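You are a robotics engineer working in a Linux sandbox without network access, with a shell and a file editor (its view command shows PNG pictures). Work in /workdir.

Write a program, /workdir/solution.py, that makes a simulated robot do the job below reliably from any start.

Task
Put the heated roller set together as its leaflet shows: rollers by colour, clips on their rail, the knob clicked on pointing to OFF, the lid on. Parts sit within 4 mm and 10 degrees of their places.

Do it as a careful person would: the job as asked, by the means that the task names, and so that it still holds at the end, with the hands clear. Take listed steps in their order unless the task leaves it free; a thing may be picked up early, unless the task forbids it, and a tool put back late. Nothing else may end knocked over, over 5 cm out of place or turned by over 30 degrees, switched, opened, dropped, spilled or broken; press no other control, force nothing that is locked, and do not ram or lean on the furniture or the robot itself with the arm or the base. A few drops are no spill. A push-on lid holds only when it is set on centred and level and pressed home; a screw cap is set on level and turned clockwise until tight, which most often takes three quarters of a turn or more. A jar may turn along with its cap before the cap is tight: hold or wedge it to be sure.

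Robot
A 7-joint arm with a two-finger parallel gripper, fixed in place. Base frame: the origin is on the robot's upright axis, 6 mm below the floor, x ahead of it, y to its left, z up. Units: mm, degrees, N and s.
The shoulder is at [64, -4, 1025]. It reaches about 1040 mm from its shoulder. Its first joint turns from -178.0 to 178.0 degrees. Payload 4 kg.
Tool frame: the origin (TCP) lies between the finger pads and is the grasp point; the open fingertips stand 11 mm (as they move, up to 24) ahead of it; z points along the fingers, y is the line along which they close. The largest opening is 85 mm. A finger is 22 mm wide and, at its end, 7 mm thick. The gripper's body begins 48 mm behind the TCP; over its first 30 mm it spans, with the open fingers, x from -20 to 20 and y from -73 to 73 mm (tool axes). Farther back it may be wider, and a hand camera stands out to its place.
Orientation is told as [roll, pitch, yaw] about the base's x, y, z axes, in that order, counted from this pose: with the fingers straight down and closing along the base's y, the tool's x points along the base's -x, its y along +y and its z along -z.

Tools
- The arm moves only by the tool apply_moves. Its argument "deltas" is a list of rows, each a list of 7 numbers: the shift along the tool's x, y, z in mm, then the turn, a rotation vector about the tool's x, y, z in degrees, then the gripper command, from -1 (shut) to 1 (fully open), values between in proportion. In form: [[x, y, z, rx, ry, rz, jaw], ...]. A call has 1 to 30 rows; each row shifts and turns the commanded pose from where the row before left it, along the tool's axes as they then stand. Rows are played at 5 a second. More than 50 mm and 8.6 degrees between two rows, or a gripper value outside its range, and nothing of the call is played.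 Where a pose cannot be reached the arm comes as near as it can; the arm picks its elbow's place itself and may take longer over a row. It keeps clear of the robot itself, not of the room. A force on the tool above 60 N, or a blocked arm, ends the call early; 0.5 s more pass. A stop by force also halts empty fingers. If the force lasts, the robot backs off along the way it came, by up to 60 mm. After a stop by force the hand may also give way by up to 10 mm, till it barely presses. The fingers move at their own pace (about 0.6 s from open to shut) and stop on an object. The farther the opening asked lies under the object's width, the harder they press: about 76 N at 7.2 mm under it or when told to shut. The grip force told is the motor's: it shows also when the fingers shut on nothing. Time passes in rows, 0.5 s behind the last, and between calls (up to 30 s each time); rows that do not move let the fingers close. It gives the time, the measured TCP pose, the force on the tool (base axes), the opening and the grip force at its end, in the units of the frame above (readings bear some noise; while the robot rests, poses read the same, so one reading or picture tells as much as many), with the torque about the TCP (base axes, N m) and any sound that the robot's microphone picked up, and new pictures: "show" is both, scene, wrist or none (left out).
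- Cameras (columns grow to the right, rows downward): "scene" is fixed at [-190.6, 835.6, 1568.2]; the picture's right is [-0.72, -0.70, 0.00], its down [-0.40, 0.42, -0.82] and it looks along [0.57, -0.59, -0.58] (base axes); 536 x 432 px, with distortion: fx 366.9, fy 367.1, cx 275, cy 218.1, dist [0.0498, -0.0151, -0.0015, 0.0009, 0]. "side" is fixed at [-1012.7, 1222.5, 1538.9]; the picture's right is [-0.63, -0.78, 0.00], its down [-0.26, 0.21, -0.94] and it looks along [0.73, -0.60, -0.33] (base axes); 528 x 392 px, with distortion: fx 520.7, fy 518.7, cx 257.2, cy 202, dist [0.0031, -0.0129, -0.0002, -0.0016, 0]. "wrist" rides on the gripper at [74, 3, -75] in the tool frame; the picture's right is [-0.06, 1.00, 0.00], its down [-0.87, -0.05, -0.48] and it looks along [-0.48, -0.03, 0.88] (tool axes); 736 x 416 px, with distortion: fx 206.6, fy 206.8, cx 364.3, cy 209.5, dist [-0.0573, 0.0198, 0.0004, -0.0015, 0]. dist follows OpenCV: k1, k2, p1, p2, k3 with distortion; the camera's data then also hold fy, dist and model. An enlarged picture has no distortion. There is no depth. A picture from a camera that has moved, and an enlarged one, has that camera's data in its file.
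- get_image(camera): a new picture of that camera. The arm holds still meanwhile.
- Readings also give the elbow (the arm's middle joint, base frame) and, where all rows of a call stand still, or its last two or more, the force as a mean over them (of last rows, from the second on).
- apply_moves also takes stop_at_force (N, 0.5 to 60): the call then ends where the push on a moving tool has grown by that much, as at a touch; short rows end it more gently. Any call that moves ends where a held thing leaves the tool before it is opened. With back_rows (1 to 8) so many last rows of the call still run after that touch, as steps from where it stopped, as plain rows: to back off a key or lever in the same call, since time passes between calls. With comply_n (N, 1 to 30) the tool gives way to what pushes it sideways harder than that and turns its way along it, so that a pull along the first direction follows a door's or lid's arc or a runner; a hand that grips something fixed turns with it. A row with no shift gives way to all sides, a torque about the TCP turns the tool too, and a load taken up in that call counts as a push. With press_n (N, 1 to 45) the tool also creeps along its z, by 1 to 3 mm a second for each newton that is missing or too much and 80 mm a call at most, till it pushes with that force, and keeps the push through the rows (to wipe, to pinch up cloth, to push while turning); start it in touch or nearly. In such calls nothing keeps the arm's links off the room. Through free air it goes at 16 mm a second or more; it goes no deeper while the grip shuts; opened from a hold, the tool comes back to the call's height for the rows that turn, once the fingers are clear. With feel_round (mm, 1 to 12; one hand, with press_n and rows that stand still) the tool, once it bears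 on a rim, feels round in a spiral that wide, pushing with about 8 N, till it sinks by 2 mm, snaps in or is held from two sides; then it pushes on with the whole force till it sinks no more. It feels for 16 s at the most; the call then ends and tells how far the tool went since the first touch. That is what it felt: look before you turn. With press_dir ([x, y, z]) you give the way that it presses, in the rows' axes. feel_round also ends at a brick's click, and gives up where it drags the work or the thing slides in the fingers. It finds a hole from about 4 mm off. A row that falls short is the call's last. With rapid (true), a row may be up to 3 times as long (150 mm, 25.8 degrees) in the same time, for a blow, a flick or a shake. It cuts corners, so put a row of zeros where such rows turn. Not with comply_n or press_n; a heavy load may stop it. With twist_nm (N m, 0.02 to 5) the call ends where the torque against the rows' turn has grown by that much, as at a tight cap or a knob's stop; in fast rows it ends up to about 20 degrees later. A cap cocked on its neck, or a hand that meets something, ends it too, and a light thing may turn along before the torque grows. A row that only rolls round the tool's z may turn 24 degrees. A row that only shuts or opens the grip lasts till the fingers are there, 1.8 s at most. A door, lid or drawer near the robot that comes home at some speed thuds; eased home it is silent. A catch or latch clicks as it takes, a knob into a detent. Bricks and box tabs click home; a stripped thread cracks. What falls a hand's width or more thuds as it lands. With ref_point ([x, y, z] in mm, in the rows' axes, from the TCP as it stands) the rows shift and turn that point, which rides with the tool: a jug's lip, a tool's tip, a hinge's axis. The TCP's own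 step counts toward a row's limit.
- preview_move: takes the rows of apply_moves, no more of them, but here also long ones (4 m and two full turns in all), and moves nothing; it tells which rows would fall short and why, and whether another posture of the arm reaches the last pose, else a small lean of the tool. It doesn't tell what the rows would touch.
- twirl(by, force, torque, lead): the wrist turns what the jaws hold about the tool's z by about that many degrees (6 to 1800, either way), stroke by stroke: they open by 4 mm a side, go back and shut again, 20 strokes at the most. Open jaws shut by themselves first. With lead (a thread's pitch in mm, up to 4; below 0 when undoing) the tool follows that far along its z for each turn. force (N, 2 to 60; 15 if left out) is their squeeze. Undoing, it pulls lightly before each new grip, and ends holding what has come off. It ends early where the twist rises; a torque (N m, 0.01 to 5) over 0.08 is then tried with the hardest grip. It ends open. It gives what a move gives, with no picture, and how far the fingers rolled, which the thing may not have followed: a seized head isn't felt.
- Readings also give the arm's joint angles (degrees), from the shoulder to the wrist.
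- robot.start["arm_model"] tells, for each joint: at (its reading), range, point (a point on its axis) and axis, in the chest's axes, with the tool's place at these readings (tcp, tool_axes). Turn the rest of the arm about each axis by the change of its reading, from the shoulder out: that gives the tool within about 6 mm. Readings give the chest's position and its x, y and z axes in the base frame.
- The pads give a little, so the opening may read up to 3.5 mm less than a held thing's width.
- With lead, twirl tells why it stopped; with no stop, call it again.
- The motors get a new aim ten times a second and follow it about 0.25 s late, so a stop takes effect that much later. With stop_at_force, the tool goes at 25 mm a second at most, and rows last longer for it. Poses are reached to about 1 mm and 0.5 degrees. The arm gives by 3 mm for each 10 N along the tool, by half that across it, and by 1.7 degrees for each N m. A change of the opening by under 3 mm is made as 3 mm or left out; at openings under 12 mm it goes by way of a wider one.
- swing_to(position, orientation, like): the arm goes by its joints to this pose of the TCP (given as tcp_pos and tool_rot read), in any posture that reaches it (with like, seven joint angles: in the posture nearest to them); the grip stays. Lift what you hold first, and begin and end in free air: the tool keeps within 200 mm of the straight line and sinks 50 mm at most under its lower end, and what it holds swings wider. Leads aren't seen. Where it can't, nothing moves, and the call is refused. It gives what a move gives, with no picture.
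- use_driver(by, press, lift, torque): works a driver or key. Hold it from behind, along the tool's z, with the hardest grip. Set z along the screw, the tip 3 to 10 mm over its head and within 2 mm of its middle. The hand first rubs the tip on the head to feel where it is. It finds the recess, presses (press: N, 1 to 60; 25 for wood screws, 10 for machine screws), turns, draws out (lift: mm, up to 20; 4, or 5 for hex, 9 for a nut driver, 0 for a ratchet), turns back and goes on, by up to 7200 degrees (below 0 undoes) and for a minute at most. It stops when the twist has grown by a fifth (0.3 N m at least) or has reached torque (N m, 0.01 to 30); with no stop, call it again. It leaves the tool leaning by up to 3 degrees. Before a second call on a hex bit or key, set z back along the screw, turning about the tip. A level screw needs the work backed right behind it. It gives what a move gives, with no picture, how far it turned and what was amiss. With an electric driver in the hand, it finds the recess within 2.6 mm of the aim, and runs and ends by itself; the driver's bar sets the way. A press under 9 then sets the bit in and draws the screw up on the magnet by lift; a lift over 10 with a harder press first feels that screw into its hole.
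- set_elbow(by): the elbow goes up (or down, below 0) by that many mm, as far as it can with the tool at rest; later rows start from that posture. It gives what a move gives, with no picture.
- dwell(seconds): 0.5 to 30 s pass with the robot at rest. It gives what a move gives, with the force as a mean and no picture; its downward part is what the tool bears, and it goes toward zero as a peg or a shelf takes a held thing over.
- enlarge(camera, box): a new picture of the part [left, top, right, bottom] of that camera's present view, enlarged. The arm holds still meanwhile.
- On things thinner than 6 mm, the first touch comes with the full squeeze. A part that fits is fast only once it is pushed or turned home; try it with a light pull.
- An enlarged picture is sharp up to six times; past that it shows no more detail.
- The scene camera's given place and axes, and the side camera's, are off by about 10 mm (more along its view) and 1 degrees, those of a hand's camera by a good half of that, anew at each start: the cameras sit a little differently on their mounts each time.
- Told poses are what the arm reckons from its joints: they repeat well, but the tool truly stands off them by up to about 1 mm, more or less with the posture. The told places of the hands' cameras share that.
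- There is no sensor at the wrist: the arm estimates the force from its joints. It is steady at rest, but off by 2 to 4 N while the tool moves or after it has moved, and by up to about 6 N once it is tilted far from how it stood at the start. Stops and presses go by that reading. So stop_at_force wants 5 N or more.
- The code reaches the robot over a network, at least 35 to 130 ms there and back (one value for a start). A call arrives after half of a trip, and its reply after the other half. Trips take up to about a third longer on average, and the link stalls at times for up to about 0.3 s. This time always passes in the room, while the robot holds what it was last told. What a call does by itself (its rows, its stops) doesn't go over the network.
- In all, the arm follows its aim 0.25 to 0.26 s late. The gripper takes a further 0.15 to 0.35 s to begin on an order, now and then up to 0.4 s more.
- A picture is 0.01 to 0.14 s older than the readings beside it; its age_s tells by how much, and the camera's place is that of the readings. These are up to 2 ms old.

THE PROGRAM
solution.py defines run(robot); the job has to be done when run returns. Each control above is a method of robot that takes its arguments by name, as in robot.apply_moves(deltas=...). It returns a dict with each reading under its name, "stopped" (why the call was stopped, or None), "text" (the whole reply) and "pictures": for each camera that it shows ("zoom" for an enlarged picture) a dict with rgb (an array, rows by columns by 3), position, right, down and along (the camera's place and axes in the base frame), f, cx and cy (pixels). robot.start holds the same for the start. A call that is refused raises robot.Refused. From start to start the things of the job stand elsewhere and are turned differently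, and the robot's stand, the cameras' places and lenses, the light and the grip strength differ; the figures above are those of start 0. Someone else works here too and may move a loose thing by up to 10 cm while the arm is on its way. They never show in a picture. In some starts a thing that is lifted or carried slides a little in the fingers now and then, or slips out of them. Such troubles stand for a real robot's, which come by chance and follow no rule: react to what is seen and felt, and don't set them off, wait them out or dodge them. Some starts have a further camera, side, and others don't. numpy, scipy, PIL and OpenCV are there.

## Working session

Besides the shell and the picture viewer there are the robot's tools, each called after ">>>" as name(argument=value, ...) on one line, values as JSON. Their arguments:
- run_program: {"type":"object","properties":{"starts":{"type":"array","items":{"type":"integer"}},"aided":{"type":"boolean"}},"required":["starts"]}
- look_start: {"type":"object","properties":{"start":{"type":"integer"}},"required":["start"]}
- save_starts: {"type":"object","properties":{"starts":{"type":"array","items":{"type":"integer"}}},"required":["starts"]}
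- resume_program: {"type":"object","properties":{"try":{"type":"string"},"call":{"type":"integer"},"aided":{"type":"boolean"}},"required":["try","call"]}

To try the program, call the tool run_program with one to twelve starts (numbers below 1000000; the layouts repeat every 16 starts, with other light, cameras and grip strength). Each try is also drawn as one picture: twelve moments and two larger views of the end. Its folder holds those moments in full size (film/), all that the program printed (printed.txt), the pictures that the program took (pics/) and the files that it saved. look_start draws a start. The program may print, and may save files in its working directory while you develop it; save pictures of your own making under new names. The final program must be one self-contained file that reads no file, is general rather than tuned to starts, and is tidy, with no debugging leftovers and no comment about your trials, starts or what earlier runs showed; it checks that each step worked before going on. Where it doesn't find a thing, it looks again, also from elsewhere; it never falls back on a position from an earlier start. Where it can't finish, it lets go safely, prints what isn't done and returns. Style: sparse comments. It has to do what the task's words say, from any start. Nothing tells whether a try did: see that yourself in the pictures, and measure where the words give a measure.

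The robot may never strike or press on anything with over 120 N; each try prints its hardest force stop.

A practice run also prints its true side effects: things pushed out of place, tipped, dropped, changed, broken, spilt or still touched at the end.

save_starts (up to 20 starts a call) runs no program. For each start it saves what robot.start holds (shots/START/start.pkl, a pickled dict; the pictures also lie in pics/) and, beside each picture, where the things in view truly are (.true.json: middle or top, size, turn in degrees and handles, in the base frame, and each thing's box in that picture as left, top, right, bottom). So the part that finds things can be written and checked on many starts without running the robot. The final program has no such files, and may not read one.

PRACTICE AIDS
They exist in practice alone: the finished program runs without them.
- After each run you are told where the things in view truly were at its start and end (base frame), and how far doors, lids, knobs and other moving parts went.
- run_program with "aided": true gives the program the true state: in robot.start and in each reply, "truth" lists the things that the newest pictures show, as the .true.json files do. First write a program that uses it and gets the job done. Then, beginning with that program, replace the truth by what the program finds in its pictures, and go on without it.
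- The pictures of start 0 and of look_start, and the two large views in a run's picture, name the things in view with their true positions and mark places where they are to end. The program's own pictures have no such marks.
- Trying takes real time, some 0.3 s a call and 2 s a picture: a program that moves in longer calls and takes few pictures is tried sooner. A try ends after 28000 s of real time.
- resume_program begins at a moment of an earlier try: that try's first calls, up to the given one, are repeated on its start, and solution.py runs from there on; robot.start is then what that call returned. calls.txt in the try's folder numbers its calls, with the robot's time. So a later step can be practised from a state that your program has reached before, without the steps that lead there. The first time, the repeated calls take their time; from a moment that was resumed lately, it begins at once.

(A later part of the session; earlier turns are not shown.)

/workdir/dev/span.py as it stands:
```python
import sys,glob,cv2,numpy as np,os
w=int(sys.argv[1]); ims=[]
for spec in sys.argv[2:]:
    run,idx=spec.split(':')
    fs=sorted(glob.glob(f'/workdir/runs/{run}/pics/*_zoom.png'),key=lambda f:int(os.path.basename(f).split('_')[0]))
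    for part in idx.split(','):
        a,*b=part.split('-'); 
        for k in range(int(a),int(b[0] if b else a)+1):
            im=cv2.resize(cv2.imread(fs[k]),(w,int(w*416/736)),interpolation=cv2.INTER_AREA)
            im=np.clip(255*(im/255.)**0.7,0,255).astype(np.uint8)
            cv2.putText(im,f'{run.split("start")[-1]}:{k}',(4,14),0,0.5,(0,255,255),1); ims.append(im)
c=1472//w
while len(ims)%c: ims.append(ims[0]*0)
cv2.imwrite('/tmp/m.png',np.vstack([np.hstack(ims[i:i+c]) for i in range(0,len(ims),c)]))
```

View /tmp/m.png

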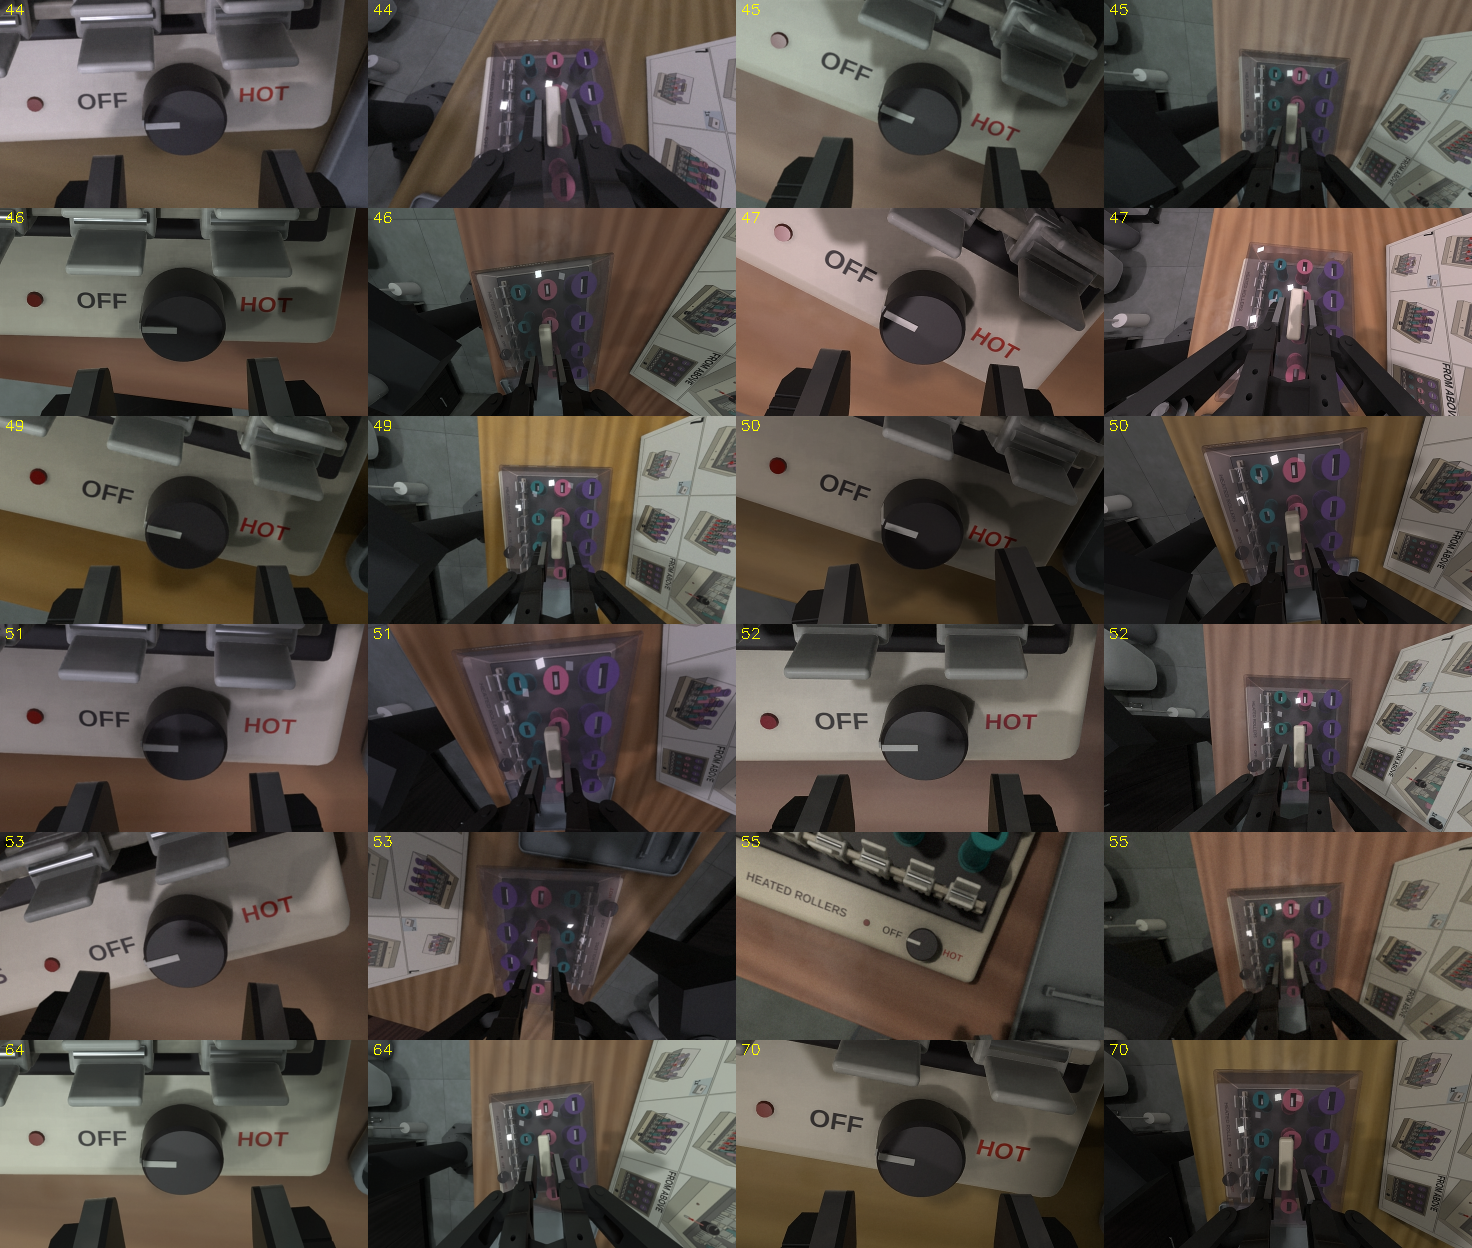

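```bash
cd /workdir && python3 dev/span.py 245 030_start45:8,9,11 030_start46:17-19 030_start49:7-9 030_start52:17-19 030_start55:7-9 030_start51:33-39,43-47,88-92,111-113 030_start45:10
```

```text
(no output)
```

View /tmp/m.png

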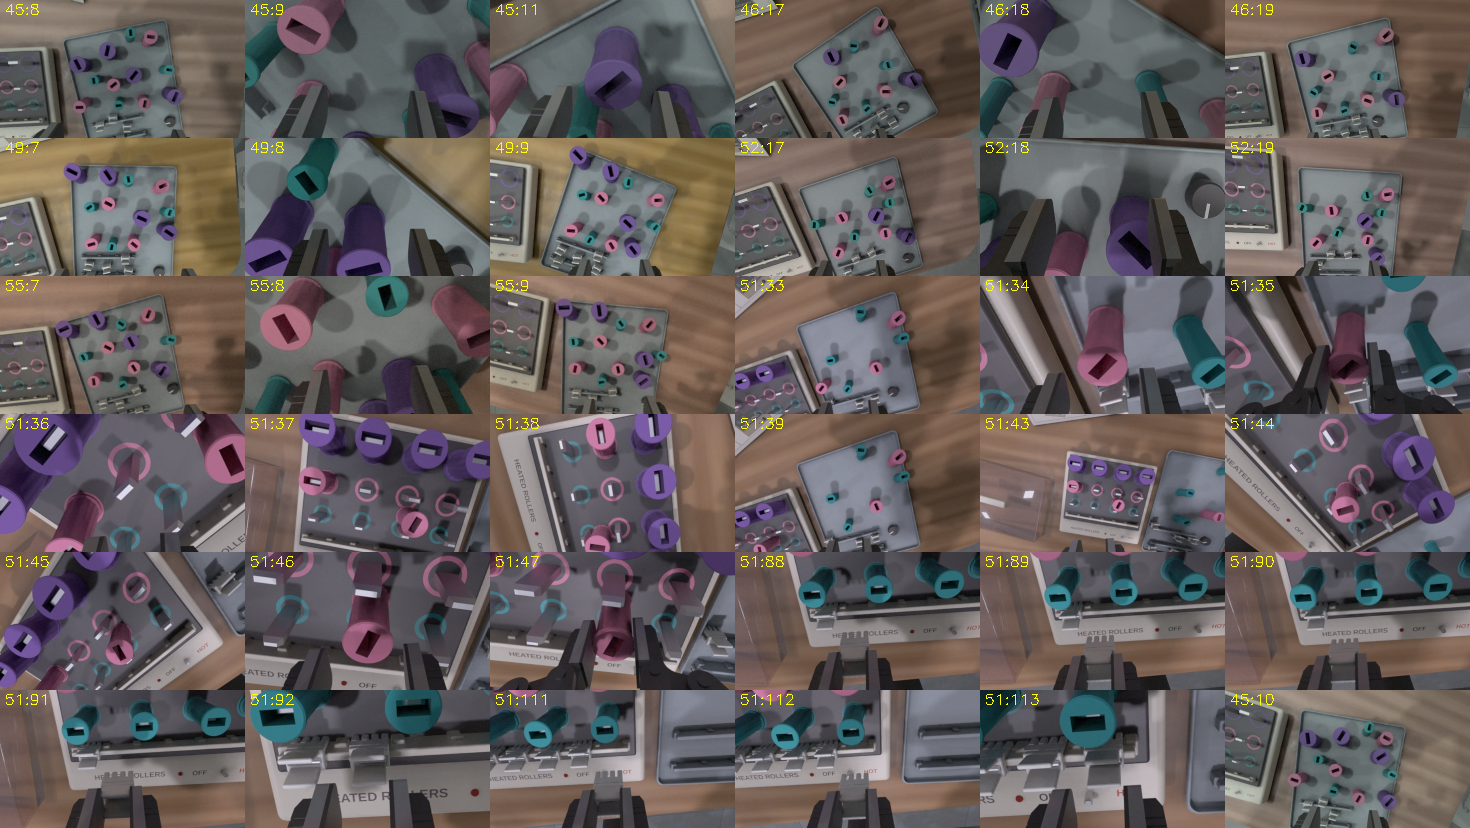

